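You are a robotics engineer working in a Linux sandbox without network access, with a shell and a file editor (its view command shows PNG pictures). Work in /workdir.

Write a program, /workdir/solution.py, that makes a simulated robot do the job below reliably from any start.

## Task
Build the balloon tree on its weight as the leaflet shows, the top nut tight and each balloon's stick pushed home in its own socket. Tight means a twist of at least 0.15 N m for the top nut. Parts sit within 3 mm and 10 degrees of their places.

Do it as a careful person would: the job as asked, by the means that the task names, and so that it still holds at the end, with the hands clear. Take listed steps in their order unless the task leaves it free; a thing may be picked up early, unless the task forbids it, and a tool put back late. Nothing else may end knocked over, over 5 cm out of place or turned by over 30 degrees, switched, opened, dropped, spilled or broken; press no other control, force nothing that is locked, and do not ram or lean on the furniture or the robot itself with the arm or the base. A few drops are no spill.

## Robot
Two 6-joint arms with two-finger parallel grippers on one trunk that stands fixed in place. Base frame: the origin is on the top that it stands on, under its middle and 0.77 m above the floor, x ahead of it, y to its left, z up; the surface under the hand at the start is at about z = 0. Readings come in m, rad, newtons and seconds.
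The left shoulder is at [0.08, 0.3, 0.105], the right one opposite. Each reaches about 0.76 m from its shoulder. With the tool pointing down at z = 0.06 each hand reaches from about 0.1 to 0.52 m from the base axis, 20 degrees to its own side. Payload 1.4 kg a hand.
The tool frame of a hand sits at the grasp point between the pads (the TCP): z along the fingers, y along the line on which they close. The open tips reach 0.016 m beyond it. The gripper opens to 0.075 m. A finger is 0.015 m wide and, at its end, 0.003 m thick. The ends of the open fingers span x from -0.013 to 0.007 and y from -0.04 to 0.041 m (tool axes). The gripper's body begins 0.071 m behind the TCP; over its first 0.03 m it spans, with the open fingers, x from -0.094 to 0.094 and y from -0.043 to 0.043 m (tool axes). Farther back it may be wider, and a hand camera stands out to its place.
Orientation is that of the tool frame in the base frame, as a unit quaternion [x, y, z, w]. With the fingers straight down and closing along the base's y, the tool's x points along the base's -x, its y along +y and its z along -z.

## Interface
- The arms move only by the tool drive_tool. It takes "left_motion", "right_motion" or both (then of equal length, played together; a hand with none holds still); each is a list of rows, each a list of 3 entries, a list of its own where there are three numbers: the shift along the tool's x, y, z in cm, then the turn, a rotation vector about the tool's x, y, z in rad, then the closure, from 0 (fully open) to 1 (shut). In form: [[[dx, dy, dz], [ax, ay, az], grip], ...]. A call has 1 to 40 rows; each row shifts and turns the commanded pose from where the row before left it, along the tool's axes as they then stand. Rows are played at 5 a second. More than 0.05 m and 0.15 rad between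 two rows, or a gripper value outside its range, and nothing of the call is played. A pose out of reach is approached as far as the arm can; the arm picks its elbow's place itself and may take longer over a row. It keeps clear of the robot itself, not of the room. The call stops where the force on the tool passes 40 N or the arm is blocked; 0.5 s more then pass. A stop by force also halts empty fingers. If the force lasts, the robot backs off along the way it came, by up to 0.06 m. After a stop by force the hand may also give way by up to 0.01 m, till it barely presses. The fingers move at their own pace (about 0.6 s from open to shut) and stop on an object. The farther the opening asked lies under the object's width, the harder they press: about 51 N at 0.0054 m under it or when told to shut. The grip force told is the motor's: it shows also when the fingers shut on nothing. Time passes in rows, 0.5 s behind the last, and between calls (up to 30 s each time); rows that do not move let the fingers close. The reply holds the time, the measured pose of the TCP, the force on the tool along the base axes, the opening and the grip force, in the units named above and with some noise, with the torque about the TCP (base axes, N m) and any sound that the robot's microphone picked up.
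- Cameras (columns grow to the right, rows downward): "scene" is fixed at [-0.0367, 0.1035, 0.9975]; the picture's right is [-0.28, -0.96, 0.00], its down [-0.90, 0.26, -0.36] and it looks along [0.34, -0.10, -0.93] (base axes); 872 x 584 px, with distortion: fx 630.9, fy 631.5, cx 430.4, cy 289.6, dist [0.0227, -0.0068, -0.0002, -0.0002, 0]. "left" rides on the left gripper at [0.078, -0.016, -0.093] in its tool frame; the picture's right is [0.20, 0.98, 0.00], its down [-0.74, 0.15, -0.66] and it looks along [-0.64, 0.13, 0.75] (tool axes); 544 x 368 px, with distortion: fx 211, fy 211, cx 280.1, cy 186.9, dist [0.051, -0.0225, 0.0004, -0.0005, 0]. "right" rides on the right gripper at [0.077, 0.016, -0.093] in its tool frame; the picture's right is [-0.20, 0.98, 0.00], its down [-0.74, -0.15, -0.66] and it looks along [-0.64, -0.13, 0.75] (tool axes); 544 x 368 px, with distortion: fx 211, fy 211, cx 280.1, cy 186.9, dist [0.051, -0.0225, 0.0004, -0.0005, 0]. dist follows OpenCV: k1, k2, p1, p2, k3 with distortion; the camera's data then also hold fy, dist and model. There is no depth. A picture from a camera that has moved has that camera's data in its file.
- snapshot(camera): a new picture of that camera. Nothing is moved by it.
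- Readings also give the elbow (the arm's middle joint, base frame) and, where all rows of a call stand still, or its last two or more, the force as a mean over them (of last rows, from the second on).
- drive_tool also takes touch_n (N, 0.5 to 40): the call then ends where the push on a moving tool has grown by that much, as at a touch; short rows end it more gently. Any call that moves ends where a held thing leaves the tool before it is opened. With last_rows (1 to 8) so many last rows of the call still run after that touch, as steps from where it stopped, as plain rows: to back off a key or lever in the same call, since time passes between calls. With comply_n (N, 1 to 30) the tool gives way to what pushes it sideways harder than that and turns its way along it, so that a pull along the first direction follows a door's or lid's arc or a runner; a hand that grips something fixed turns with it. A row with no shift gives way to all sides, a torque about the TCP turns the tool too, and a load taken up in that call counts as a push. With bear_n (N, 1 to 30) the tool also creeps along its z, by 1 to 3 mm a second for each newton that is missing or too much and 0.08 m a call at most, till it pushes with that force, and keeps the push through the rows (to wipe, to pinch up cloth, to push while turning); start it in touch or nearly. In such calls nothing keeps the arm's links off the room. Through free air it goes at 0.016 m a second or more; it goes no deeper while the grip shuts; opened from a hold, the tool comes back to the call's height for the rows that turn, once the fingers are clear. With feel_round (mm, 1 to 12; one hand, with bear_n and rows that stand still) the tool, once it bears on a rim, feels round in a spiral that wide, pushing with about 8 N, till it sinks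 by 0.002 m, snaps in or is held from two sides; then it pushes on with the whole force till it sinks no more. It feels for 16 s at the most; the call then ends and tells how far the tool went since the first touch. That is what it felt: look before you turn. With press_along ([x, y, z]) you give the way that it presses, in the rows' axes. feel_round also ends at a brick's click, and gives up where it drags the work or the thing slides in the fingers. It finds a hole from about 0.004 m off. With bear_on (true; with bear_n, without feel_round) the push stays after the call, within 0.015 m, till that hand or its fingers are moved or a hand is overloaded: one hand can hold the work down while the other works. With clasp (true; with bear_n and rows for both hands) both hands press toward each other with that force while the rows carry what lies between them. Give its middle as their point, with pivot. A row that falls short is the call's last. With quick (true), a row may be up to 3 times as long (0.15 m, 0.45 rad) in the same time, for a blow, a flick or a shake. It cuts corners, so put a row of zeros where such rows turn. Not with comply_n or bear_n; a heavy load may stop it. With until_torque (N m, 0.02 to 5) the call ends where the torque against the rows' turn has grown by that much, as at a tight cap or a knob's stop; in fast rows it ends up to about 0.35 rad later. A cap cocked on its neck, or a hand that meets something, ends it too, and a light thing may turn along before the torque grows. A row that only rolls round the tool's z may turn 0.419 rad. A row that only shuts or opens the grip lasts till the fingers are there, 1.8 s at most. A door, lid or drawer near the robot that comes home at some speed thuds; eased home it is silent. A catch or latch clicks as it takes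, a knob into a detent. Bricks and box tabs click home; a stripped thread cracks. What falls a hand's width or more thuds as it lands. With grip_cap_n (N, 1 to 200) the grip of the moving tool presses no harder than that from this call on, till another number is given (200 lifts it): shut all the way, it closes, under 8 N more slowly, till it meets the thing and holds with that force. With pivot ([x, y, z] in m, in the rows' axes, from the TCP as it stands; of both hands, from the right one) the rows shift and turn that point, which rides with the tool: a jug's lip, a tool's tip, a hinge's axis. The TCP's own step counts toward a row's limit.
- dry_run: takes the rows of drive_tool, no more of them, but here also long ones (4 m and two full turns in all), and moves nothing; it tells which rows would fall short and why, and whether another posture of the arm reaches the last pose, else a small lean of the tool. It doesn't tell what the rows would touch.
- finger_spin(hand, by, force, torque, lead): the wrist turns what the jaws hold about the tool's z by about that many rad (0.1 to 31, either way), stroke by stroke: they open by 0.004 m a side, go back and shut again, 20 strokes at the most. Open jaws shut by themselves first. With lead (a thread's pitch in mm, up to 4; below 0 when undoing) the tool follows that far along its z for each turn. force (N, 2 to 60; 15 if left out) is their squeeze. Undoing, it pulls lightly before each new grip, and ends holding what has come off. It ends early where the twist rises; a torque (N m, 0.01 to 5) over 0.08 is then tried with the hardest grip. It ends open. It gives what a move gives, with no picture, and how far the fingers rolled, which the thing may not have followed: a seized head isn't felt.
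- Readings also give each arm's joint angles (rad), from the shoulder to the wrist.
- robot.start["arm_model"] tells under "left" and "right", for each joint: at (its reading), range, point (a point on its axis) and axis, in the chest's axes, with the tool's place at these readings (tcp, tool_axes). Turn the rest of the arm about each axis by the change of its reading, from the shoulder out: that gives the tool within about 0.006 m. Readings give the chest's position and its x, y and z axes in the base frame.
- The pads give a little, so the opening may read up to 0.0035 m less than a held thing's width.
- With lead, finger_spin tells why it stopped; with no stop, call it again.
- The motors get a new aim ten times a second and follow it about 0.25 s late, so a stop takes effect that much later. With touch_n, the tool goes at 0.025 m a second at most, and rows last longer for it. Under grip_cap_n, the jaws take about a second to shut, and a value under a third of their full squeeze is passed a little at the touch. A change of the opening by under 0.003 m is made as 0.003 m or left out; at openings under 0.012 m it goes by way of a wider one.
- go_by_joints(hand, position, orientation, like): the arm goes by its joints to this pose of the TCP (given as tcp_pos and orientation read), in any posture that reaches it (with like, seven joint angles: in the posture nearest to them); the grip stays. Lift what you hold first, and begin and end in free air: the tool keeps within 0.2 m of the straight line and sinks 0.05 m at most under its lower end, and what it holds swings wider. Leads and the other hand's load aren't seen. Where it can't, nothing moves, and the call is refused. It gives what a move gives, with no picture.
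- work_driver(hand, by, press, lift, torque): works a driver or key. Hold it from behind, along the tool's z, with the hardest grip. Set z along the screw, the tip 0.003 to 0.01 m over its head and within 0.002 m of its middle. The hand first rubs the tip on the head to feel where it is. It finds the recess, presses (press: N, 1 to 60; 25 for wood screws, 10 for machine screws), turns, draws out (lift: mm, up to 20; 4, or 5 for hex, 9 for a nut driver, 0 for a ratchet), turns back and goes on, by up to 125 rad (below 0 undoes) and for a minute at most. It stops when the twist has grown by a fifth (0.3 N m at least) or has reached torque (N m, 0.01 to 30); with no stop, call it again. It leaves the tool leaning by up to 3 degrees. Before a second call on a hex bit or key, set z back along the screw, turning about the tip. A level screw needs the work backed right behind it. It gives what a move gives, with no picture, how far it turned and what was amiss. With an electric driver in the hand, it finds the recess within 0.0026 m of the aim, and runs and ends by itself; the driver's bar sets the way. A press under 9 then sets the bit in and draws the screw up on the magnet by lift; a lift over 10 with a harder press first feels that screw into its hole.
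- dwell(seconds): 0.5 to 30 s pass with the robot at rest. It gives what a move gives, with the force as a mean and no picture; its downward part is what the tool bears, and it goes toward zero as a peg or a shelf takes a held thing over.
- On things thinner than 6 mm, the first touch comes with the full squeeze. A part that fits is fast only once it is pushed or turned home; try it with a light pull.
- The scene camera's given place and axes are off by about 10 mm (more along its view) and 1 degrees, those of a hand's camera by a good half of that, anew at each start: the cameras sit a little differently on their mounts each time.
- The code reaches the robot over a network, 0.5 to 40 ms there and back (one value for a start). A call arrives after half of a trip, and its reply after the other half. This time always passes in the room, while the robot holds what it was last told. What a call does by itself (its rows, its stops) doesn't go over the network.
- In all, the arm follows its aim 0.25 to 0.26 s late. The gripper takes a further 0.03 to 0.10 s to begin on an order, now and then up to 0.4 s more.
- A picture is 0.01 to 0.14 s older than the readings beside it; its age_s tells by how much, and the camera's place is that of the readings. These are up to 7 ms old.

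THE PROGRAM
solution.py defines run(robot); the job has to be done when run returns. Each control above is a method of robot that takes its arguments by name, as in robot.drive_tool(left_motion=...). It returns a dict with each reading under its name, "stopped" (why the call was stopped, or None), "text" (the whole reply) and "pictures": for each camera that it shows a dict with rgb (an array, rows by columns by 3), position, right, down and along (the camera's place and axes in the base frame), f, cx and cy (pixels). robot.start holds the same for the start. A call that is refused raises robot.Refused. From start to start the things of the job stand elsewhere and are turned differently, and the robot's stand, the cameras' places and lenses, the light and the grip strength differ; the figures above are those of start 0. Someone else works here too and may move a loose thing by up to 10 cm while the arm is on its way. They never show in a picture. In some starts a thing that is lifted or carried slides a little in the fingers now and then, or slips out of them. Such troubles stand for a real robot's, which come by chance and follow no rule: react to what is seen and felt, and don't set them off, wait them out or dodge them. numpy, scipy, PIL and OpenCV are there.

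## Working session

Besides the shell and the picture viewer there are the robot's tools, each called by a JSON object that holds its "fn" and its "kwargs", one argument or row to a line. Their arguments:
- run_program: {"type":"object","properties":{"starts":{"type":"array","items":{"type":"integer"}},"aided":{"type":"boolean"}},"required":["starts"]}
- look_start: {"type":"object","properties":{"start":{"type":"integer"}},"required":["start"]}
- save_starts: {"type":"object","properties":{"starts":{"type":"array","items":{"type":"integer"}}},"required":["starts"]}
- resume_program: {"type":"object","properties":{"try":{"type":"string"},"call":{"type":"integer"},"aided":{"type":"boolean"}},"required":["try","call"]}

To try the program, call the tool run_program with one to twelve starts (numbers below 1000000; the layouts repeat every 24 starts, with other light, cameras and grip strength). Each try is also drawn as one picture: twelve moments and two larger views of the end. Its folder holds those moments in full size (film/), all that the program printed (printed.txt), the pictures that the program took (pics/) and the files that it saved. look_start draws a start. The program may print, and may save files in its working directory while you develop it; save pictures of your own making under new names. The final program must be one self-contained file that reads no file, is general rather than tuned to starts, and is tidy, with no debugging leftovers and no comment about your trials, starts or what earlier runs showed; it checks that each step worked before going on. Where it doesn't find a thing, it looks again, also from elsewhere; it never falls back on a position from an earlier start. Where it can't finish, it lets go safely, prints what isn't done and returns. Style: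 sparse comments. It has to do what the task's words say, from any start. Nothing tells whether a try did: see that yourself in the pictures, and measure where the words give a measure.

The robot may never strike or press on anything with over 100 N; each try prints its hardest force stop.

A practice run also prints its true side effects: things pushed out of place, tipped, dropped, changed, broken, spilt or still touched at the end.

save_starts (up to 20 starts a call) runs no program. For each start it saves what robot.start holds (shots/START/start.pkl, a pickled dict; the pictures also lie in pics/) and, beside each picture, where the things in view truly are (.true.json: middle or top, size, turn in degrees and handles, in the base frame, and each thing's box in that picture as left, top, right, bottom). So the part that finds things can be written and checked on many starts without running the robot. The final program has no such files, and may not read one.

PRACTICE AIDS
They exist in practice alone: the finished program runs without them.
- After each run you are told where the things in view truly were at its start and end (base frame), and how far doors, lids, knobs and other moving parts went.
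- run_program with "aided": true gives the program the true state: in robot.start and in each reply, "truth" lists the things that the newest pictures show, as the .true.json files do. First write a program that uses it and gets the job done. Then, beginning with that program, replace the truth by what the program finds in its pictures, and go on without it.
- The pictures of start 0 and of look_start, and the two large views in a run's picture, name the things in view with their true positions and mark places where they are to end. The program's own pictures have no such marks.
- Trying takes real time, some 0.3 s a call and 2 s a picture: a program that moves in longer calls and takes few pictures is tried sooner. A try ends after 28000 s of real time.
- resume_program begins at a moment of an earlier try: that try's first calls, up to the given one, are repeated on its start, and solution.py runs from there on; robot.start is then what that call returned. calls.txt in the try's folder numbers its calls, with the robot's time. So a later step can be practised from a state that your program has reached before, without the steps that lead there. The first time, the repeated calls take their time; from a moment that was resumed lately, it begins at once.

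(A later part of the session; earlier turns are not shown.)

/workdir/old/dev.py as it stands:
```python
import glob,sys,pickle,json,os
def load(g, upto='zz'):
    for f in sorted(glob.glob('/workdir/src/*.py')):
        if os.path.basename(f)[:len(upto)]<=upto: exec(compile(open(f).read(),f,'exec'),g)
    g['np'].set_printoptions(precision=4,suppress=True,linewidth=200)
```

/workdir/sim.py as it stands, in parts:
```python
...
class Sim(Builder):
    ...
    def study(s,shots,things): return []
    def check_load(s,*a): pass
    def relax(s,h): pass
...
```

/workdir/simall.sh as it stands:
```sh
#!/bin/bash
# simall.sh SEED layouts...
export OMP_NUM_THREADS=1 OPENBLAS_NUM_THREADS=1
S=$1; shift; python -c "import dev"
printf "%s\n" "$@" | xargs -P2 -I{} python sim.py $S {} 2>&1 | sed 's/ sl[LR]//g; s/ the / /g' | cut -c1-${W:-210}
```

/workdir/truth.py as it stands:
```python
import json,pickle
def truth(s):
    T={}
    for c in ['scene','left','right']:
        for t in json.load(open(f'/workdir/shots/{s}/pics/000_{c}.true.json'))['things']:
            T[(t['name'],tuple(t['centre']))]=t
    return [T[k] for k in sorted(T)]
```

View /workdir/runs/040_start21/film.png

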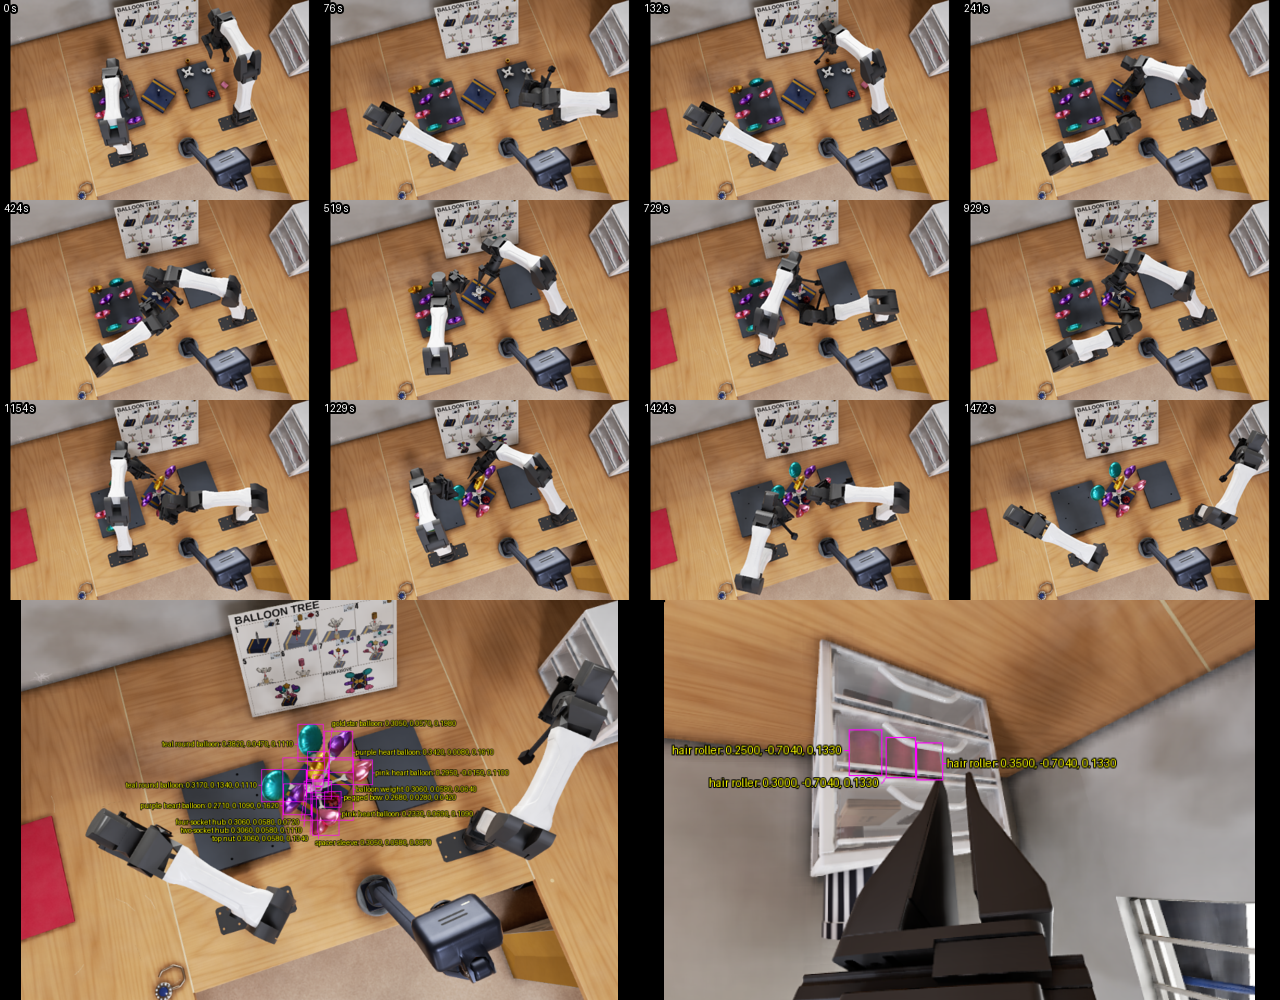

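```bash
cd /workdir && export OMP_NUM_THREADS=1 OPENBLAS_NUM_THREADS=1 && sed -i 's/    def check_load(s,\*a): pass/    def check_load(s,*a): pass\n    def refit(s,*a): pass/' sim.py; (python t84.py 040_start23 bow all 2>&1 | cut -c1-200 | head -30) & (python t84.py 040_start17 hub2 2>&1 | cut -c1-200 > /tmp/o17.txt); wait; cat /tmp/o17.txt
```

```text
50 bow prior [ 314 -393   23] 132.0 was bow[ 312 -404   12]/t39 ['53r', '55r', '56s']
  peak [ 312. -423.   12.] 0.98 [ 312 -392   24] t130 | 0.96 [ 317 -395   24] t130 | 0.74 [ 312 -394   17] t101 | 0.74 [ 316 -396   16] t112
  peak [ 326. -402.   28.] 1.12 [ 314 -396   24] t129 | 0.93 [ 315 -396   23] t129 | 0.87 [ 314 -397   23] t129 | 0.64 [ 313 -395   21] t92
  peak [ 305. -381.   12.] 0.78 [ 313 -394   26] t178 | 0.78 [ 314 -404   12] t39 | 0.70 [ 315 -399   23] t129 | 0.65 [ 317 -398   24] t168
  peak [ 298. -402.   12.] 0.96 [ 317 -395   23] t129 | 0.95 [ 312 -395   23] t129 | 0.80 [ 314 -398   22] t130 | 0.71 [ 315 -398   23] t129
  peak [ 313. -401.   15.] 0.94 [ 312 -393   23] t129 | 0.81 [ 314 -398   20] t125 | 0.80 [ 317 -396   23] t147 | 0.77 [ 313 -400   21] t128
  prior settle 0.38 [0.63] [ 314 -393   25] 127.0
382 bow prior [201 656  13] 39.0 was bow[212 662  12]/t38 ['384l', '386l', '387s']
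  peak [321. 683.  28.] 0.32 [324 677  11] t57 | 0.10 [312 675  12] t0 | 0.10 [328 680  12] t39 | 0.10 [332 682  11] t39
  peak [223. 648.  45.] 0.46 [215 661  19] t50 | 0.35 [220 661  22] t77 | 0.10 [220 657  12] t38 | 0.10 [217 663  12] t39
  peak [307. 725.  28.] 0.42 [306 717  23] t129 | 0.10 [302 711  11] t38 | 0.10 [304 715  11] t38 | 0.10 [303 721  11] t38
  peak [202. 690.  28.] 0.42 [205 704  11] t39 | 0.32 [207 698  13] t54 | 0.10 [211 690  12] t39 | 0.10 [210 695  11] t39
  peak [203. 649.  21.] 0.44 [212 662  13] t38 | 0.43 [208 663  11] t47 | 0.41 [205 664  10] t43 | 0.40 [205 666  11] t61
  prior settle 0.21 [0.65] [205 661  11] 47.0
408 bow prior [212 661  11] 39.0 was bow[251 647  13]/t39 ['412l', '414l', '415s']
  peak [250. 675.  45.] 0.10 [229 675  12] t0 | 0.10 [225 685  12] t39 | 0.10 [224 676  23] t128 | 0.10 [223 678  12] t39
  peak [327. 689.  28.] 0.25 [339 695  14] t65 | 0.10 [291 704  12] t38 | 0.10 [334 705  23] t129 | 0.10 [308 706  13] t0
  peak [271. 682.  45.] 0.40 [252 689  24] t56 | 0.31 [247 689  26] t58 | 0.30 [241 690  21] t44 | 0.10 [241 688  11] t39
  peak [257. 619.  45.] 0.42 [256 651  31] t68 | 0.37 [249 654  25] t65 | 0.31 [254 650  35] t105 | 0.30 [248 645  25] t32
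  peak [209. 655.  20.] 0.46 [216 670  11] t38 | 0.44 [218 671  13] t39 | 0.34 [227 669  15] t69 | 0.32 [223 671  13] t71
  prior settle 0.12 [0.59] [212 663  12] 35.0
436 bow prior [251 647  13] 40.0 was bow[230 670  12]/t39 ['440l', '442l', '443s']
  peak [320. 723.  45.] 0.10 [294 731  23] t128 | 0.10 [303 745  13] t0 | 0.10 [300 740  13] t39 | 0.10 [296 728  12] t39
  peak [313. 702.  45.] 0.10 [293 720  12] t38 | 0.10 [293 703  12] t38 | 0.10 [291 704  13] t0 | 0.10 [292 711  13] t39
  peak [257. 723.  45.] 0.10 [253 716  12] t39 | 0.10 [262 721  13] t39 | 0.10 [266 717  12] t38 | 0.10 [254 720  12] t39
  peak [208. 681.  12.] 0.58 [226 679  11] t39 | 0.50 [226 675  12] t0 | 0.45 [234 675  12] t38 | 0.10 [225 693  13] t39
  peak [251. 654.  21.] 0.36 [233 680  15] t49 | 0.26 [242 676  13] t17 | 0.10 [229 679  13] t39 | 0.10 [242 675  13] t0
  prior settle 0.04 [0.43] [251 646  13] 43.0
457 bow prior [230 669  12] 39.0 was  ['460l', '462l', '463s']
  peak [323. 793.  12.] 0.53 [319 797  21] t148 | 0.52 [323 788  26] t179 | 0.46 [317 785  26] t179 | 0.10 [329 783  12] t39
301 hub2 prior [ 214 -328   13] 89.0 was  ['305r', '307r', '308s']
  peak [ 208. -332.   28.] 0.10 [ 207 -339   24] t178 | 0.10 [ 201 -342   14] t90 | 0.10 [ 211 -324   15] t91 | 0.10 [ 208 -334    1] t0
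  peak [ 229. -353.   12.] 0.10 [ 215 -348    1] t0 | 0.10 [ 220 -338   14] t90 | 0.10 [ 211 -349   14] t90 | 0.10 [ 219 -347   25] t179
  peak [ 187. -325.   28.] 0.10 [ 200 -342   14] t90 | 0.10 [ 205 -334   24] t179 | 0.10 [ 214 -325   15] t90 | 0.10 [ 200 -354   15] t89
  peak [ 229. -451.   45.] 
  peak [ 209. -338.   13.] 1.00 [ 215 -329   14] t88 | 0.92 [ 215 -329   14] t90 | 0.10 [ 207 -340   25] t178 | 0.10 [ 201 -343   14] t90
  prior settle 0.48 [0.52] [ 215 -329   14] 90.0
```

```bash
cd /workdir && ./simall.sh 3 17 23 1 4; sed -n 1,140p x.py | cut -c1-260
```

```text
23  [240 -60  -30 h h boR huR h huL h nuL stL h puL h puL piR teL h teL h piR |  cpu45
17  [180 -20  -30 boR huL h huL nuR stL h puL DOWN:pink z29 h h puL piR h teL h teL h piR |  cpu52
1  [243  37  21 h boL huR huR nuR puL h puR h stR teL h piR h piR h h teL |  cpu42
4  [280  60  -0 boR huR huR nuR puR h puR DOWN:teal z36 stL h piR h piR h teR DOWN:teal z19 DOWN:teal z19 DOWN:teal z18 DOWN:teal z18 DOWN:teal z18 h h teL |  cpu71
"""Dev harness: logging wrappers, checkpoints, resume."""
import dev,pickle,os,sys,glob,traceback,resource; from sol import *
import sol
from off import KIND,draw
T0=time.time()
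U=np.array([1e3,1e3,1e3,57.3,57.3,57.3])
TROUBLE=[0,5]; WALL=[4800]; LOG=[None]; DEPTH=[0]; PICS=[True]
def say(*a):
    s='  '*DEPTH[0]+' '.join(str(x) for x in a)
    if LOG[0]: LOG[0].write(s+'\n'); LOG[0].flush()
    else: print(s)
dev.print=say
def now(job):
    r=job.robot
    return '#%d t%.0f'%(r.n,next((l[2]['t'] for l in r.log[::-1] if 't' in l[2]),0)) if r is not None and hasattr(r,'log') else ''
def save(job,tag=None):
    r=job.robot
    if r.log and 't' not in r.log[-1][2]: job.call('dwell',seconds=.5)
    job.robot=None; tag=tag or 'ck%04d'%r.n
    job.rng=RNG.bit_generator.state; pickle.dump((r.n,job),open(tag+'.pkl','wb')); job.robot=r
    if r.log: open('ck.txt','a').write('%s %d %.3f %s\n'%(tag,r.n,r.log[-1][2]['t'],key(r.log[-1][2])))
def key(r): return ','.join('%.3f'%x for h in HANDS for x in r[h+'_tcp_pos'])
def offline(run,tag):
    if isinstance(tag,int): tag='ck%04d'%min((int(f[-8:-4]) for f in glob.glob('/workdir/runs/%s/ck[0-9]*.pkl'%run)),key=lambda n:abs(n-tag))
    return pickle.load(open('/workdir/runs/%s/%s.pkl'%(run,tag),'rb'))[1]
def resumed(robot):
    S=os.getcwd().split('_')[-1]; best=None; k=np.array(key(robot.start).split(','),float)
    for f in sorted(glob.glob('/workdir/runs/*_%s/ck.txt'%S)):
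        for l in open(f):
            tag,n,t,kk=l.split(); d=abs(float(t)-robot.start['t'])/100+np.abs(np.array(kk.split(','),float)-k).max()
            if best is None or d<=best[0]: best=d,os.path.dirname(f)+'/'+tag+'.pkl'
    n,job=pickle.load(open(best[1],'rb')); job.robot=dev.Rec(robot,n); RNG.bit_generator.state=job.rng; say('resumed',best); return job
def desc(g):
    z=(inv(g.spot)@g.G)[:3,2]; return '%s/a%d/z%.0f'%(g.name,np.degrees(np.arctan2(z[0],-z[2])),g.spot[2,3]*1e3)
def short(a):
    if isinstance(a,Thing): return a.kind
    if isinstance(a,Place): return '<%s>'%a.name
    if isinstance(a,Grasp): return desc(a)
    if isinstance(a,np.ndarray): return str((a[:3,3]*1e3).round().astype(int)) if a.shape==(4,4) else str(a.round(3)) if a.size<7 else '..'
    if isinstance(a,(list,tuple)): return '('+' '.join(map(short,a[:7]))+')'
    if isinstance(a,float): return '%.4g'%a
    if isinstance(a,(Shape,Shot)): return '.'
    return str(a)
def true(job,*kinds): return ' | '.join('%s %s y%s t%s'%(KIND[t['name']],[round(c*1e3) for c in t['centre']],t.get('yaw'),t.get('tilt')) for t in job.robot.truth or [] if KIND.get(t['name']) in kinds)
def wrap_method(name,enter=True,after=None):
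    cls=next(c for c in Builder.__mro__ if name in vars(c)); f=vars(cls)[name]
    def g(s,*a,**k):
        t0=time.process_time(); head='%s %s'%(name,' '.join(map(short,a)))
        if enter: say(head,now(s))
        DEPTH[0]+=1
        try: r=f(s,*a,**k)
        except Setback as e:
            if not getattr(e,'told',0): e.told=1; say('!! %s (in %s) %s'%(e,name,now(s)))
            raise
        finally: DEPTH[0]-=1
        if after: say(('  -> ' if enter else head+' -> ')+after(s,r,*a),'' if enter else now(s),'cpu%.0f'%(time.process_time()-t0) if time.process_time()-t0>3 else '')
        return r
    setattr(cls,name,g)
def arm(s,h): a=s.arms[h]; return 'gap%.1f F%s'%(a.gap*1e3,a.force.round().astype(int))
def rel(s,h,place,S): return 'rel%s %s'%((untwist(inv(s.site(place)@S)@s.where(s.held(h)))*U).round(1),arm(s,h))
for n in 'survey stand_weight take hand_over set_down screw_nut recover take_stock tour examine inspect look_over stand_down brace'.split(): wrap_method(n)
wrap_method('put',True,lambda s,r,h,p:'off %s TRUE %s'%((untwist(inv(s.site(p))@s.where(s.placed[p]))*U).round(1),true(s,p.kind,'weight')))
wrap_method('best_stand',False,lambda s,r:'%s yaw %d from %s yaw %d, %s'%(short(r),np.degrees(heading(r[:3,0])),short(s.weight.T),np.degrees(heading(s.weight.T[:3,0])),np.round(max(s.debug[0])[2][::-1],2)))
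wrap_method('choose',False,lambda s,r,*a:short(r)+' spin'*s.any_spin+' effort'*(s.tries>20))
wrap_method('locate',False,lambda s,r,b:'%s %s'%(r,short(b.T)))
wrap_method('gather',False,lambda s,r,*a:' '.join('%s%s/t%d'%(t.kind,short(t.T),np.degrees(angle(t.T[:3,2],EZ))) for t in r)+' missing %s'%s.missing())
wrap_method('line_up',False,lambda s,r,h,p,S,c:rel(s,h,p,S))
wrap_method('sink',False,lambda s,r,h,p,S,up,j:'%s %s'%(r,rel(s,h,p,S)))
_fi=Builder.feel_in
def feel_in(s,h,p,S,mouth):
    tr=[]; _o=s.offset
    def off(t,p,S,*a):
        D=inv(s.site(p)@S)@s.where(t); b=apply(D,[0,0,t.shape.corners[:,2].min()]); tr.append('%.1f,%.1f,%.1f'%(b[0]*1e3,b[1]*1e3,(D[2,3]-mouth)*1e3)); return _o(t,p,S,*a)
    s.offset=off
    try: r=_fi(s,h,p,S,mouth)
    finally: del s.offset
    say('feel_in',r,' '.join(tr),arm(s,h),now(s)); return r
Builder.feel_in=feel_in
wrap_method('slide_home',False,lambda s,r,h,p,S,c:'%s %s'%(r,rel(s,h,p,S)))
_do=Handler.draw_out
def draw_out(s,h,foot,depth):
    n=s.robot.n; T=s.tool(h); r=_do(s,h,foot,depth); say('draw_out',r,'steps',s.robot.n-n,((apply(s.tool(h),foot)-apply(T,foot))*1e3).round(1),arm(s,h),now(s)); return r
Handler.draw_out=draw_out
_sf=Rig.set_free_gap
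def set_free_gap(s,h,gap):
    n=s.robot.n; T=s.tool(h)
    try: _sf(s,h,gap)
    except Setback as e: say('!! %s (in set_free_gap) %s'%(e,now(s))); e.told=1; raise
    if s.robot.n>n+1: say('backed off',h,((s.tool(h)-T)[:3,3]*1e3).round(),now(s))
Rig.set_free_gap=set_free_gap
_rx=Rig.relax
def relax(s,h):
    q={k:a.q for k,a in s.arms.items()}; _rx(s,h); d=[np.abs(a.q-q[k]).max() for k,a in s.arms.items()]
    if max(d)>.012: say('relax moved',h,np.round(d,3),now(s))
Rig.relax=relax
_ft=Handler.fetch
def fetch(s,h,t,g,T):
    _ft(s,h,t,g,T); say('fetched block %d/%.2f board %d/%.2f'%(s.block.seen,s.block.agreement,s.board.seen,s.board.agreement))
Handler.fetch=fetch
wrap_method('grip',False,lambda s,r,h,t,*a:arm(s,h))
wrap_method('tighten',False,lambda s,r,h,idle:'%s Mz %s'%(r,[l[2][h+'_wrist_torque'][2] for l in s.robot.log[-12:]]))
wrap_method('turn_nut',False,lambda s,r,*a:'%.2f'%r)
_cl=Handler.check_load
def check_load(s,h,*a):
    t=s.held(h); T=t.T
    try: _cl(s,h,*a)
    finally: say('load',t.kind,'moved',(untwist(t.T@inv(T))*U).round(1),arm(s,h))
Handler.check_load=check_load
_study=Watcher.study
def study(s,shots,things):
    if s.robot is None: return _study(s,shots,things)
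    lost=_study(s,shots,things); shown=list(dict.fromkeys([*things,*s.tree(),*lost]))
    if shots and shots[0].camera!='scene' or lost:
        say('look #%d %s:'%(s.robot.n,'+'.join(x.camera[0] for x in shots)),' '.join('%s %d/%.2f%s'%(t.kind,t.seen,t.agreement,'!'*(t in lost)) for t in shown if t.seen and (t in things or t in lost or t is s.weight or t.agreement<.15 and t.seen>40)))
    for x in shots if PICS[0] and len(shots)<5 else []:
        if x.camera=='scene' and not lost: continue
        es=[]; B=s.bodies(HANDS)+[(t.shape,s.where(t)) for t in s.world.things if t.parent in HANDS]
        for t in shown:
            T=s.where(t); e=Edges(x,t.shape,T,x.bodies+[b for b in B if norm(b[1]-T).max()>1e-9])
            if e.count>2: e.place(T); e.search(np.full(e.count,1.5)); es.append(e)
        cv2.imwrite('look_%s.jpg'%x.n,draw(x,es,2 if x.camera!='scene' else 1.25))
    return lost
Watcher.study=study
_snap=Rig.snap
def snap(s,c):
    x=_snap(s,c); x.n='%d%s'%(s.robot.n,c[0])
    pickle.dump((x.n,c,x.stance,x.f,x.centre,x.k,x.gain,cv2.imencode('.png',x.rgb,[cv2.IMWRITE_PNG_COMPRESSION,1])[1]),open('raw_%s.pkl'%x.n,'wb')); return x
def raw(run,n):
    n,c,st,f,ce,k,gain,png=pickle.load(open('/workdir/runs/%s/raw_%s.pkl'%(run,n),'rb'))
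    x=Shot(c,dict(rgb=cv2.imdecode(png,1),f=f[0],fy=f[1],cx=ce[0],cy=ce[1],dist=k,along=EZ,right=EX,position=0*EZ),st); x.gain,x.n=gain,n; return x
_play=Rig.play
def play(s,h,aims,**o):
    a=s.arms[h]; q0,a0,w0,n0=a.q,a.aim,a.way,s.robot.n; r=_play(s,h,aims,**o)
    pickle.dump(dict(n=s.robot.n,n0=n0,h=h,q0=q0,a0=a0,w0=w0,aims=np.array(aims),q=a.q,F=a.force,M=r[h+'_wrist_torque'],gap=a.gap,t=r['t'],by=[f.name for f in traceback.extract_stack(limit=9) if 'sol.py' in f.filename][::-1],truth=r.get('truth') if len(aims)>9
Rig.play=play
def moves(run):
    f=open('/workdir/runs/%s/moves.pkl'%run,'rb'); out=[]
    while True:
        try: out.append(pickle.load(f))
        except EOFError: return out
```

```bash
cd /workdir && sed -i "s|'%s%s/t%d'%(t.kind,short(t.T),np.degrees(angle(t.T\[:3,2\],EZ))) for t in r)|'%s%s/t%d/%.2f'%(t.kind,short(t.T),np.degrees(angle(t.T[:3,2],EZ)),t.worth) for t in r)|" x.py && for s in 10 14 0 20 6; do echo == $s; grep -n '!!' runs/040_start$s/log.txt | cut -c1-150; done; cat lg.py
```

```text
== 10
378:    !! the fingers did not shut on the pink (in grip) #788 t1158
393:    !! the fingers did not shut on the pink (in grip) #816 t1199
458:  !! the right arm was held up (in hand_over) #929 t1354
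== 14
15:      !! the weight is not where it was (in grip) #69 t140
424:  !! the left arm was held up (in hand_over) #907 t1351
== 0
252:    !! the fingers did not shut on the purple (in grip) #528 t861
== 20
== 6
86:    !! the weight is not where it was (in grip) #197 t311
import sys,re
run=sys.argv[1]; a=int(sys.argv[2]) if len(sys.argv)>2 else 0; b=int(sys.argv[3]) if len(sys.argv)>3 else 99999; level=int(sys.argv[4]) if len(sys.argv)>4 else 1
n=0; out=[]
for l in open('/workdir/runs/%s/log.txt'%run):
    m=re.search(r'#(\d+)',l); n=int(m.group(1)) if m else n
    if not a<=n<=b: continue
    k=l.split()[0] if l.split() else ''
    if level<3 and k=='look' and '!' not in l: continue
    if level<2 and k in('load','slide_home','find_weight','recover','turn_nut','grip','==','choose','line_up','sink','gather','examine') and not('False' in l and k in('sink',)) and not (k=='choose' and ('-> None' in l or 'spin' in l)): continue
    if level<2 and k=='->' and 'False' in l: continue
    l=l.rstrip().replace('[0 0 0] ','').replace('(left right) ','').replace('  ',' ')
    l=re.sub(r'choose \(.*?\) \(.*?\) -> ','choose ',l); l=re.sub(r' t\d+ ?$','',l); l=re.sub(r'(sink|line_up|slide_home) \w+ <.*?>',r'\1',l); l=re.sub(r' +',' ',l)
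    print(l[:int(sys.argv[5]) if len(sys.argv)>5 else 170])
```

```bash
cd /workdir && cat src/h_arms.py
```

```text
# ---------------------------------------------------------------- moving the arms

HOME = np.array([0, -0.12, 1.42, 1.26, PI / 2, 0])
PARK = np.array([-0.8, -0.37, 1.62, 1.26, PI / 2, 0])
FRICTION = np.array([0.48, 0.54, 0.67, 0.1, 0.112, 0.14])
LOAD_FRICTION = np.array([0.12, 0.133, 0.123, 0.07, 0.2, 0.12])
JERK = np.array([0.004, 0.0025, 0.003, 0.0035, 0.0025, 0.003])
STIFFNESS = np.array([80, 80, 80, 10, 10, 10])
WIDE, NARROW = 0.075, 0.014
OTHER = {'left': 'right', 'right': 'left'}


class Setback(Exception):
    """A step didn't go as planned."""


def lag_of(hand, q, effort=0):
    """How far an aim has to be ahead of each joint to move it."""
    return (FRICTION + LOAD_FRICTION * np.abs(effort - gravity_torque(hand, q))) / STIFFNESS


class Arm:
    """One arm's readings, and what it was last told."""

    def __init__(self, hand, reading):
        self.hand, self.grip, self.way, self.adrift = hand, 0.0, np.zeros(6), False
        self.q = read_joints(hand, reading)
        self.note(reading)
        self.aim = self.q

    def note(self, reading):
        q = read_joints(self.hand, reading)
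        self.way = np.clip(self.way + (q - self.q) / np.maximum(BACKLASH, 0.002), -1, 1)
        self.q, self.gap = q, reading[self.hand + '_finger_gap']
        self.force = np.array(reading.get(self.hand + '_mean force', reading[self.hand + '_ft_force']))

    def stance(self):
        return Stance(self.hand, self.q, self.way, self.gap)


def rows_between(hand, aims, grip):
    T = fk(hand, np.array(aims))
    return [[(100 * d[:3]).tolist(), d[3:].tolist(), float(grip)] for d in map(untwist, inv(T[:-1]) @ T[1:])]


def in_rows(hand, start, aims):
    """The aims, with more put between those that are too far apart for a row."""
    out = [start]
    for aim in aims:
        step = untwist(inv(fk(hand, out[-1])) @ fk(hand, aim))
        n = 1.2 * max(norm(step[:3]) / 0.049, norm(step[3:]) / 0.148)
        out += list(np.linspace(out[-1], aim, int(n) + 2)[1:]) if n > 1.2 else [aim]
    return out[1:]


def eased(hand, a, b):
    """Joint aims from a to b, one a row, that start and end slowly."""
    T = fk(hand, np.linspace(a, b, 13))
    D = np.array([untwist(step) for step in inv(T[:-1]) @ T[1:]])
    rows = 12 * max(norm(D[:, :3]).max() / 0.046, norm(D[:, 3:]).max() / 0.14, np.abs(b - a).max() / 12 / 0.16)
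    n = int(np.ceil(rows)) + 2
    speed = np.minimum(np.minimum(np.arange(n) + 1, n - np.arange(n)), 2.0)
    return list(a + np.cumsum(speed)[:, None] / speed.sum() * (b - a))


class Rig:
    """The robot, with the estimate of where it and the things truly are."""

    def __init__(self, robot):
        self.robot, self.world, self.gains = robot, World(robot.start), {}
        self.arms = {hand: Arm(hand, robot.start) for hand in HANDS}
        self.unknown, self.ignored, self.refuted, self.shunned = [], [], [], {hand: [] for hand in HANDS}

    def call(self, name, **arguments):
        reading = getattr(self.robot, name)(**arguments)
        for arm in self.arms.values():
            before = arm.q
            arm.note(reading)
            self.world.wander(arm.hand, norm(arm.q - before))
        return reading

    def stances(self):
        return {hand: arm.stance() for hand, arm in self.arms.items()}

    def posture(self, hand):
        return self.world.true_q(hand, self.arms[hand].stance())

    def tool(self, hand):
        return self.world.stand(hand) @ fk(hand, self.posture(hand))

    def where(self, thing):
        if thing.parent is None:
            return thing.T
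        return (self.where(thing.parent) if isinstance(thing.parent, Thing) else self.tool(thing.parent)) @ thing.T

    def held(self, hand):
        return next((thing for thing in self.world.things if thing.parent == hand), None)

    def bodies(self, but=()):
        """Shapes and poses of all things and both arms, except the ones named."""
        out = [(thing.shape, self.where(thing)) for thing in self.world.things
               if thing not in (*but, *self.ignored) and thing.parent not in but]
        for hand in HANDS:
            if hand not in but:
                out += arm_bodies(self.world.stand(hand) @ links(hand, self.posture(hand)), self.arms[hand].gap)
        return out + self.unknown

    def room(self, hand, but=(), gap=None, laden=True):
        load = self.held(hand) if laden else None
        return Room(hand, self.world, self.bodies((hand, *but)), self.arms[hand].gap if gap is None else gap,
                    load and (load.shape, load.T), self.shunned[hand])

    def snap(self, camera):
        shot = Shot(camera, self.robot.snapshot(camera=camera)['pictures'][camera], self.stances())
        shot.gain = self.gains.get(camera, shot.gain)
        self.world.aim(shot)
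        shot.blank([], afresh=True)
        return shot

    def play(self, hand, aims, **options):
        """Send the joints these aims, one a row."""
        arm = self.arms[hand]
        aims = in_rows(hand, arm.aim, np.clip(aims, Q_LOW + 0.005, Q_HIGH - 0.005))
        for first in range(0, len(aims), 40):
            part = aims[first:first + 40]
            reading = self.call('drive_tool', **{hand + '_motion': rows_between(hand, [arm.aim] + part, arm.grip)}, **options)
            arm.aim = arm.q if reading['stopped'] else part[-1]
            if reading['stopped']:
                break
            if 'out of reach' in reading['text']:
                self.relax(hand)
                break
        return reading

    def relax(self, hand):
        """Take the commanded pose back to where the arm stands."""
        arm = self.arms[hand]
        q, T = arm.q, fk(hand, arm.q)
        try:
            self.call('go_by_joints', hand=hand, position=T[:3, 3].tolist(),
                      orientation=Rotation.from_matrix(T[:3, :3]).as_quat().tolist(), like=np.insert(q, 2, 0).tolist())
            arm.aim, arm.adrift = q, False
        except self.robot.Refused:
            arm.adrift = True

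    def follow(self, hand, path, force=np.zeros(3), **options):
        """Go through true joint angles, one a row; each aim is ahead by what friction and the tool's force take."""
        arm, path = self.arms[hand], np.array(path)
        way, slack, aims = np.zeros(6), arm.way, []
        for q, step in zip(path, np.diff(path, axis=0, prepend=[self.posture(hand)])):
            way, slack = np.clip(way + step / 0.0015, -1, 1), np.clip(slack + step / 0.001, -1, 1)
            effort = force @ jacobian(hand, q)[:3]
            ahead = lag_of(hand, q, effort) * way + effort * (1 / STIFFNESS + np.r_[0, FLEX])
            aims.append(q - Stance(hand, q, slack, 0).terms @ self.world.error[hand] + ahead)
        reading = self.play(hand, aims, **options)
        if not reading['stopped']:
            arm.way = np.where(np.ptp(path, axis=0) > 0.02, slack, arm.way)
        return reading

    def make_room(self, hand, tools):
        """Send the other arm away if it is near where this one is going."""
        other = OTHER[hand]
        room = Room(hand, self.world, [], WIDE)
        q = room.solve(np.array(tools))[0]
        alone = room.clearance(q)
        room.bodies += self.bodies((hand, None, *(thing for thing in self.world.things if thing.parent != other)))
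        if (room.clearance(q) < np.minimum(alone, 0.045) - 1e-4).any():
            route = self.way_to(other, PARK)
            if not route:
                self.travel(hand, PARK)
            self.travel(other, PARK, route)

    def way_to(self, hand, goal, margins=(0.02, 0.02, 0.012)):
        room, start = self.room(hand), self.posture(hand)
        return next(filter(None, (room.route(start, goal, margin) for margin in margins)), None)

    def travel(self, hand, goal, route=None):
        """Go to a posture by a free way; the other arm makes room if it has to and is free to."""
        other = OTHER[hand]
        route = route or self.way_to(hand, goal)
        if not route and not self.held(other) and norm(self.arms[other].q - PARK) > 0.2:
            away = self.way_to(other, PARK)
            if away:
                self.travel(other, PARK, away)
        route = route or self.way_to(hand, goal, (0.02, 0.012, 0.012, 0.008, 0.008, 0.008))
        if not route:
            raise Setback('no free way for the %s arm' % hand)
        if self.arms[hand].adrift:
            self.relax(hand)
        path = [q for a, b in zip(route, route[1:]) for q in eased(hand, a, b) + [b]]
        stopped = self.follow(hand, path)['stopped']
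        miss = untwist(inv(fk(hand, goal)) @ fk(hand, self.posture(hand)))
        if stopped or norm(miss[:3]) > 0.015 or norm(miss[3:]) > 0.08:
            path = np.array(route[:1] + path)
            reached = np.argmin(norm(path - self.posture(hand)))
            self.relax(hand)
            self.follow(hand, path[reached::-1][:6])
            raise Setback('the %s arm was held up' % hand)

    def glide(self, hand, goal, step=0.008, about=np.eye(4), **options):
        """Take the tool to a pose; the frame that it turns about, given in its own, goes straight."""
        start = self.tool(hand)
        change = untwist(inv(start) @ goal)
        n = int(max(norm(change[:3]) / step, norm(change[3:]) / (8 * step))) + 1
        path, margin = self.room(hand).solve(np.array([blend(start @ about, goal @ about, k / n) for k in range(1, n + 1)]) @ inv(about))
        if margin.min() < -0.05:
            raise Setback('the %s arm cannot reach there' % hand)
        return self.follow(hand, path, **options)

    def servo(self, hand, goal, point=np.zeros(3), axis=EZ, within=0.0006, lever=0.02, tries=5, along=0.35, strain=0.007):
        """Bring a point of the tool to where the goal has it. Joints move in jerks, so only those that help are moved."""
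        arm = self.arms[hand]
        weigh = np.zeros((6, 6))
        weigh[:3, :3], weigh[3:, 3:] = np.eye(3) - (1 - along) * np.outer(axis, axis), lever * np.eye(3)
        choices = np.array(np.unravel_index(np.arange(1, 64), [2] * 6)).T
        for attempt in range(tries + 1):
            T = self.tool(hand)
            miss = weigh @ np.r_[apply(goal, point) - apply(T, point), rlog(goal[:3, :3] @ T[:3, :3].T)]
            if norm(miss) < within or attempt == tries:
                return norm(miss)
            J = jacobian(hand, self.posture(hand))
            J[:3] += np.cross(J[3:].T, T[:3, :3] @ point).T
            jerk = JERK * np.hypot(norm(J[:3].T - 0.65 * np.outer(axis @ J[:3], axis)), lever)
            J = weigh @ J
            steps = [np.linalg.solve((J * used).T @ (J * used) + 1e-5 * np.eye(6), (J * used).T @ miss) for used in choices]
            step = min(steps, key=lambda s: norm(miss - J @ s) ** 2 + np.sum(
                (jerk * (s != 0) * np.where(s * arm.way < 0, 1.4, 1)) ** 2))
            way, lag, full = np.sign(step), arm.aim - arm.q, lag_of(hand, arm.q)
            ahead = way * np.where(way * lag > 0.5 * full, np.minimum(way * lag, full + strain), 0.9 * full)
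            self.play(hand, [arm.q + np.where(way, step + BACKLASH * (way - arm.way) + ahead, np.clip(lag, -0.6 * full, 0.6 * full))])

    def set_gap(self, hand, gap, **options):
        arm = self.arms[hand]
        letting_go, arm.grip = arm.grip == 1 and gap > 0, float(np.clip(1 - gap / WIDE, 0, 1))
        self.play(hand, [arm.aim], **options)
        if letting_go:
            self.relax(hand)
        return arm.gap

    def set_free_gap(self, hand, gap):
        """Open or narrow the empty fingers, in a posture where they touch nothing by it."""
        before, room, T = self.arms[hand].gap, self.room(hand), self.tool(hand)
        if abs(before - gap) < 0.002:
            return
        B = np.vstack([tool_beads(hand, between)[:2 * len(FINGER_BEADS)] for between in np.linspace(before, gap, 8)])
        if clearance_of(apply(T, B[:, :3]), B[:, 3], room.bodies) < 0.005:
            tools = np.array([shifted(backed(T, back), up * EZ) for up in (0, 0.02, 0.05) for back in (0.02, 0.04, 0.06, 0)])
            q, margin = room.solve(tools)
            q = q[(margin > 0.05) & (clearance_of(apply(tools, B[:, :3]), B[:, 3], room.bodies) > 0.01) & (room.clearance(q) > 0.01)]
            route = len(q) and self.way_to(hand, q[0])
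            self.travel(hand, q[0] if route else PARK, route)
        if self.set_gap(hand, gap) > gap + 0.005:
            self.set_gap(hand, before)
            raise Setback('something is between the %s fingers' % hand)
```

```bash
cd /workdir && python lg.py 040_start10 775 835 3 200; echo; python lg.py 040_start10 905 945 3 200; echo; python lg.py 040_start14 885 925 3 200; echo; python lg.py 040_start0 515 550 3 200; cat vw.py t63.py
```

```text
choose (<left pink heart> pink left stick/a-47/z41 [331 158 5] (body/a-47/z106 [515 213 231])) #775
take left pink stick/a-47/z41 [331 158 5] 6 #775
 backed off left [-7. 19. 40.] #777
 look #779 l: pink 67/0.46 weight 90/0.65
 look #781 l: pink 55/0.49 weight 91/0.61
 !! the fingers did not shut on the pink (in grip) #788
== ck (trouble) #788
recover #788
 locate weight -> False [268 -14 0] #793
== ck #794 t1161 cpu 116 wall 1557
examine pink #795
 backed off left [-7. 47. 36.] #797
 look #801 l+l: weight 279/0.57 block 85/0.12!
 gather (. . .) {'pink': 1} -> pink[330 147 5]/t1 missing {} #802
 look #802 l+l: pink 205/0.60 weight 263/0.61 block 88/0.15!
== ck #803 t1184 cpu 119 wall 1579
choose (<left pink heart> pink left stick/a-47/z41 [330 147 6] (body/a-47/z106 [ 460 -100 318])) #804
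take left pink stick/a-47/z41 [330 147 6] 6 #804
 look #807 l: pink 60/0.45 weight 130/0.65 block 66/0.13!
 look #809 l: pink 54/0.47 weight 127/0.67 block 61/0.13!
 !! the fingers did not shut on the pink (in grip) #816
== ck (trouble) #816
recover #816
 relax moved left [0.013 0. ] #817
 look #821 s+l+r: weight 407/0.56 block 220/0.07!
 locate weight -> False [268 -14 0] #821
== ck #822 t1204 cpu 123 wall 1603
look #823 s: weight 187/0.58 block 76/0.08!
locate block -> True [296 222 0] #826
examine pink #826
 look #831 l+l: weight 66/0.48
 gather (. . .) {'pink': 1} -> pink[334 135 5]/t1 missing {} #832
 look #832 l+l: pink 195/0.60 weight 54/0.55
== ck #833 t1220 cpu 127 wall 1624
choose (<left pink heart> pink right body/a24/z106 [336 135 5] None) #834
take right pink body/a24/z106 [336 135 5] 6 #834

== ck #905 t1316 cpu 134 wall 1728
choose (<left teal balloon> teal left held/a-51/z0 None (stick/a179/z12 [399 -23 336])) #905
hand_over left stick/a179/z12 [399 -23 336] #905
 look #907 l: teal 50/0.41
 load teal moved [ 0.1 0. -0. 0.3 -0.2 -0. ] gap4.4 F[-6 4 -1]
 backed off right [-11. -24. 31.] #909
 look #912 l+r: teal 91/0.43 weight 55/0.51
 load teal moved [ 1. 0.2 1.3 -0.2 1.3 0. ] gap4.4 F[-5 3 -2]
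 look #914 l+r: teal 91/0.41 weight 55/0.50
 look #917 l+r: teal 97/0.41 weight 55/0.47
 grip right teal stick/a179/z12 -> gap4.4 F[-4 -2 -1] #920
 look #925 l+r: teal 144/0.53 weight 59/0.52
 load teal moved [-3.2 0.4 -1.5 0.2 1.1 -0.3] gap4.4 F[-5 -1 0]
== ck #926 t1345 cpu 136 wall 1758
choose (<left teal balloon> teal right held/a-178/z0 None (body/a-24/z103 [319 -11 313])) #926
hand_over right body/a-24/z103 [319 -11 313] #926
 relax moved right [0.013 0.023] #928
 !! the right arm was held up (in hand_over) #929
== ck (trouble) #929
recover #929
 locate weight -> False [268 -14 0] #934
== ck #935 t1356 cpu 137 wall 1769
choose (<left teal balloon> teal right held/a-178/z0 None (body/a-24/z103 [392 -9 293])) #935
hand_over right body/a-24/z103 [392 -9 293] #935
 look #938 r: teal 89/0.28
 look #938 r: teal 81/0.47
 load teal moved [-3. -0.6 -0.2 -1.3 -0.2 13.5] gap4.4 F[-4 -3 -2]
 look #942 l+r: teal 132/0.55
 load teal moved [-0.9 0.3 1.3 0.4 -0.1 1.1] gap4.4 F[-4 -2 -2]
 look #944 l+r: teal 133/0.54

 look #885 r: pink 56/0.48
 load pink moved [ 0.1 0. -0.5 0.2 -0.1 0.3] gap4.6 F[8 5 2]
 look #889 l+r: pink 102/0.56 weight 71/0.40
 load pink moved [ 0.8 -0.1 0.6 -0.2 0.9 0.5] gap4.6 F[6 4 2]
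 look #891 l+r: pink 106/0.52 weight 71/0.36
 look #894 l+r: pink 104/0.55 weight 54/0.42
 grip left pink stick/a131/z12 -> gap4.4 F[-1 2 1] #898
 look #903 l+r: pink 104/0.54 weight 31/0.37
 load pink moved [ 0.1 -0.4 1. -0.1 -0.6 -0.5] gap4.4 F[-1 1 2]
== ck #904 t1346 cpu 127 wall 1739
choose (<left pink heart> pink left held/a132/z0 None (body/a-11/z106 [443 78 229])) #904
hand_over left body/a-11/z106 [443 78 229] #904
 relax moved left [0.014 0.007] #906
 !! the left arm was held up (in hand_over) #907
== ck (trouble) #907
recover #907
 locate weight -> False [215 17 0] #912
== ck #913 t1354 cpu 128 wall 1746
choose (<left pink heart> pink left held/a132/z0 None (body/a-24/z106 [465 -59 213])) #913
hand_over left body/a-24/z106 [465 -59 213] #913
 look #916 l: pink 50/0.33
 look #916 l: pink 50/0.44
 load pink moved [ 0.4 0.7 -2.3 5.1 4.9 -4.9] gap4.4 F[-1 1 2]
 look #920 l+r: pink 105/0.55 weight 88/0.58
 load pink moved [-0.7 0.4 1.1 1.4 0.2 -1.6] gap4.4 F[-2 1 1]
 look #922 l+r: pink 106/0.55 weight 87/0.57
 look #925 l+r: pink 103/0.56 weight 77/0.58

 look #515 l: purple 62/0.40 weight 211/0.71
 #516 drive_tool: None | left hand out of reach, approached as far as the arm can: row 2 (row 2: the arm would meet the robot's body; short by 0.004 m and 0.0 rad)
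 look #518 l: purple 61/0.45 weight 192/0.70
 #519 drive_tool: None | left hand out of reach, approached as far as the arm can: row 1 (row 1: the arm would meet the robot's body; short by 0.009 m and 0.017 rad)
 #521 drive_tool: None | left hand out of reach, approached as far as the arm can: row 1 (row 1: the arm would meet the robot's body; short by 0.032 m and 0.017 rad)
 #523 drive_tool: None | left hand out of reach, approached as far as the arm can: row 1 (row 1: the arm would meet the robot's body; short by 0.031 m and 0.017 rad)
 !! the fingers did not shut on the purple (in grip) #528
== ck (trouble) #528
recover #528
 locate weight -> False [183 -21 0] #533
== ck #534 t864 cpu 69 wall 1134
examine purple #535
 look #540 l+l: weight 398/0.68
 gather (. . .) {'purple': 1} -> purple[202 158 5]/t1 missing {} #541
 look #541 l+l: purple 195/0.59 weight 398/0.68
== ck #542 t881 cpu 72 wall 1153
choose (<right purple heart> purple right body/a24/z106 [202 158 5] (stick/a84/z32 [422 134 134])) #543
take right purple body/a24/z106 [202 158 5] 6 #543
 look #547 r: purple 95/0.53
 look #549 r: purple 97/0.59
import sys,cv2; from mont import mont
run=sys.argv[1]; ims=[cv2.imread('runs/%s/look_%s.jpg'%(run,k)) for k in sys.argv[2:]]
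n=len(ims); s=.72 if n<=4 else .48
mont([cv2.resize(i,None,fx=s,fy=s,interpolation=cv2.INTER_AREA) for i in ims],2 if n<=4 else 3,'v/a.png')
from x import *
run,a,b=sys.argv[1],int(sys.argv[2]),int(sys.argv[3])
np.set_printoptions(precision=3,suppress=True,linewidth=220)
for m in moves(run):
    if a<=m['n']<=b:
        print(m['n'],m['h'][0],'/'.join([k for k in m['by'] if k not in ('g','play')][-3:]),len(m['aims']),'aim',m['aims'][-1],'lag',((m['aims'][-1]-m['q'])*1e3).round().astype(int),'gap%.0f'%(m['gap']*1e3),'F',m['F'].round().astype(int))
```

```bash
cd /workdir && export OMP_NUM_THREADS=1 OPENBLAS_NUM_THREADS=1; python t63.py 040_start10 777 790; echo; python t63.py 040_start10 918 931; sed -n '919,930p' runs/040_start10/calls.txt | cut -c1-220; echo; python t63.py 040_start14 896 908; echo; python t63.py 040_start0 512 528; python vw.py 040_start10 779l 781l 807l 809l
```

```text
777 l take/fetch/advance 1 aim [0.45  0.253 1.3   1.301 1.204 0.512] lag [ -7 -12  -9   7 -18 -12] gap22 F [-3 -1 -5]
778 l take/fetch/advance 28 aim [-0.173  0.207  2.161  0.973  0.708  1.42 ] lag [ 12   5 -15  13 -23  10] gap22 F [-5  0  0]
780 l grip/take/fetch 3 aim [-0.12   0.164  2.272  0.788  0.704  1.536] lag [ 14 -21  17 -29 -21  28] gap22 F [5 4 0]
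782 l grip/take/fetch 3 aim [-0.057  0.222  2.315  0.648  0.75   1.628] lag [ 20  24  20 -54  22   8] gap22 F [1 6 8]
783 l take/fetch/advance 1 aim [-0.05   0.233  2.304  0.651  0.74   1.592] lag [ 22  35  11 -46  11 -37] gap22 F [-4  5 11]
784 l take/fetch/advance 1 aim [-0.068  0.249  2.302  0.65   0.682  1.566] lag [  4  43  10 -43 -15 -47] gap22 F [-2  2 14]
785 l take/fetch/advance 1 aim [-0.068  0.249  2.302  0.65   0.682  1.566] lag [  5  37   9 -43  11 -36] gap0 F [-3  1 11]
786 l take/fetch/advance 1 aim [-0.068  0.249  2.302  0.65   0.682  1.566] lag [  4  37  15  -7  16 -24] gap22 F [-1  1 10]
788 l grip/take/fetch 3 aim [-0.149  0.178  2.224  0.817  0.643  1.469] lag [-11 -16 -14  24 -22 -27] gap22 F [ 0 -2 -4]

918 r grip/hand_over/advance 3 aim [ 0.372 -0.002  1.573  0.476  0.904  1.698] lag [ 10  16 -17 -28  22  16] gap22 F [-4 -2 -3]
919 r hand_over/advance/build 1 aim [ 0.366 -0.008  1.58   0.469  0.892  1.691] lag [  2  10 -10 -27   4   5] gap22 F [-3 -3 -3]
920 r hand_over/advance/build 1 aim [ 0.366 -0.008  1.58   0.469  0.892  1.691] lag [  3  10 -10 -21   4   5] gap4 F [-4 -2 -1]
921 l hand_over/advance/build 1 aim [ 0.542 -0.067  2.157 -0.643  1.006 -1.072] lag [  8   5   1 -28   9 -11] gap22 F [-3  3 -1]
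923 l hand_over/advance/build 6 aim [ 0.433 -0.218  2.321 -0.66   0.895 -1.023] lag [ -8 -22  19 -16 -16  14] gap22 F [ 4 -4  2]
927 r hand_over/advance/build 25 aim [ 0.424 -0.193  2.271 -0.609  0.616  1.534] lag [-17  45  48 106 -19 -25] gap5 F [-2  3 10]
929 r hand_over/advance/build 6 aim [ 0.504 -0.34   1.963 -0.657  0.672  1.352] lag [  7  -4 -20  -4  15 -16] gap4 F [ 1 -2 -3]
919 1339.9 s drive_tool
920 1340.8 s drive_tool
921 1341.5 s drive_tool
922 1342.2 s go_by_joints
923 1344.0 s drive_tool
924 1344.0 s snapshot
925 1344.0 s snapshot
926 1345.2 s dwell
927 1350.9 s drive_tool
928 1351.7 s go_by_joints
929 1353.6 s drive_tool
930 1354.3 s go_by_joints

896 l hand_over/advance/build 1 aim [ 0.353  0.32   2.351 -0.904  0.779 -1.622] lag [  4  21  -9 -34   4   8] gap22 F [-3  2  3]
897 l hand_over/advance/build 1 aim [ 0.353  0.31   2.351 -0.911  0.755 -1.622] lag [  3  12  -9 -24 -18   6] gap22 F [-1  1  1]
898 l hand_over/advance/build 1 aim [ 0.353  0.31   2.351 -0.911  0.755 -1.622] lag [  3  11  -9 -21 -17   5] gap4 F [-1  2  1]
899 r hand_over/advance/build 1 aim [ 0.536  0.342  1.65   0.234  1.101 -0.453] lag [ -3 -22  16 -28 -14  17] gap22 F [0 0 0]
901 r hand_over/advance/build 6 aim [ 0.48   0.215  1.719  0.362  1.059 -0.523] lag [ -8 -24  14  22 -22 -11] gap22 F [7 4 1]
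905 l hand_over/advance/build 6 aim [ 0.251 -0.035  2.439 -0.73   0.587 -1.902] lag [-20 -54   4 -79 -95 -12] gap4 F [11 -8 -8]
907 l hand_over/advance/build 6 aim [ 0.357  0.319  2.343 -0.915  0.782 -1.612] lag [  2  18 -17 -41   9  24] gap4 F [-6  3  2]

512 l take/fetch/advance 1 aim [ 1.15   0.261  1.274  1.383  1.509 -0.087] lag [ -2 -18  15 -16  -9  -4] gap22 F [ 2 -6  4]
514 l take/fetch/advance 43 aim [ 1.66  -0.329  2.538  1.128  2.203 -1.389] lag [-2 22 10  8 20  0] gap22 F [-2  0  2]
517 l grip/take/fetch 3 aim [ 1.57  -0.335  2.618  0.961  2.216 -1.511] lag [-46  13  46 -90  24 -59] gap22 F [-2 -2  0]
520 l grip/take/fetch 5 aim [ 1.483 -0.317  2.687  0.805  2.22  -1.624] lag [-131   30  116 -245   28 -170] gap22 F [-1  0  0]
522 l take/fetch/advance 1 aim [ 1.481 -0.347  2.69   0.822  2.226 -1.625] lag [-133    0  118 -228   34 -171] gap22 F [-1 -1  1]
524 l take/fetch/advance 1 aim [ 1.481 -0.348  2.69   0.822  2.225 -1.625] lag [-133    0  118 -228   34 -172] gap22 F [0 0 0]
525 l take/fetch/advance 1 aim [ 1.613 -0.348  2.572  1.049  2.192 -1.454] lag [-3  0  0 -2 -1  0] gap0 F [0 0 0]
526 l take/fetch/advance 1 aim [ 1.613 -0.348  2.572  1.049  2.192 -1.454] lag [-3  0  0 -2 -1  0] gap22 F [0 0 0]
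528 l grip/take/fetch 3 aim [ 1.712 -0.338  2.481  1.198  2.159 -1.332] lag [  8   8 -19  28 -20  19] gap22 F [ 3  4 -2]
```

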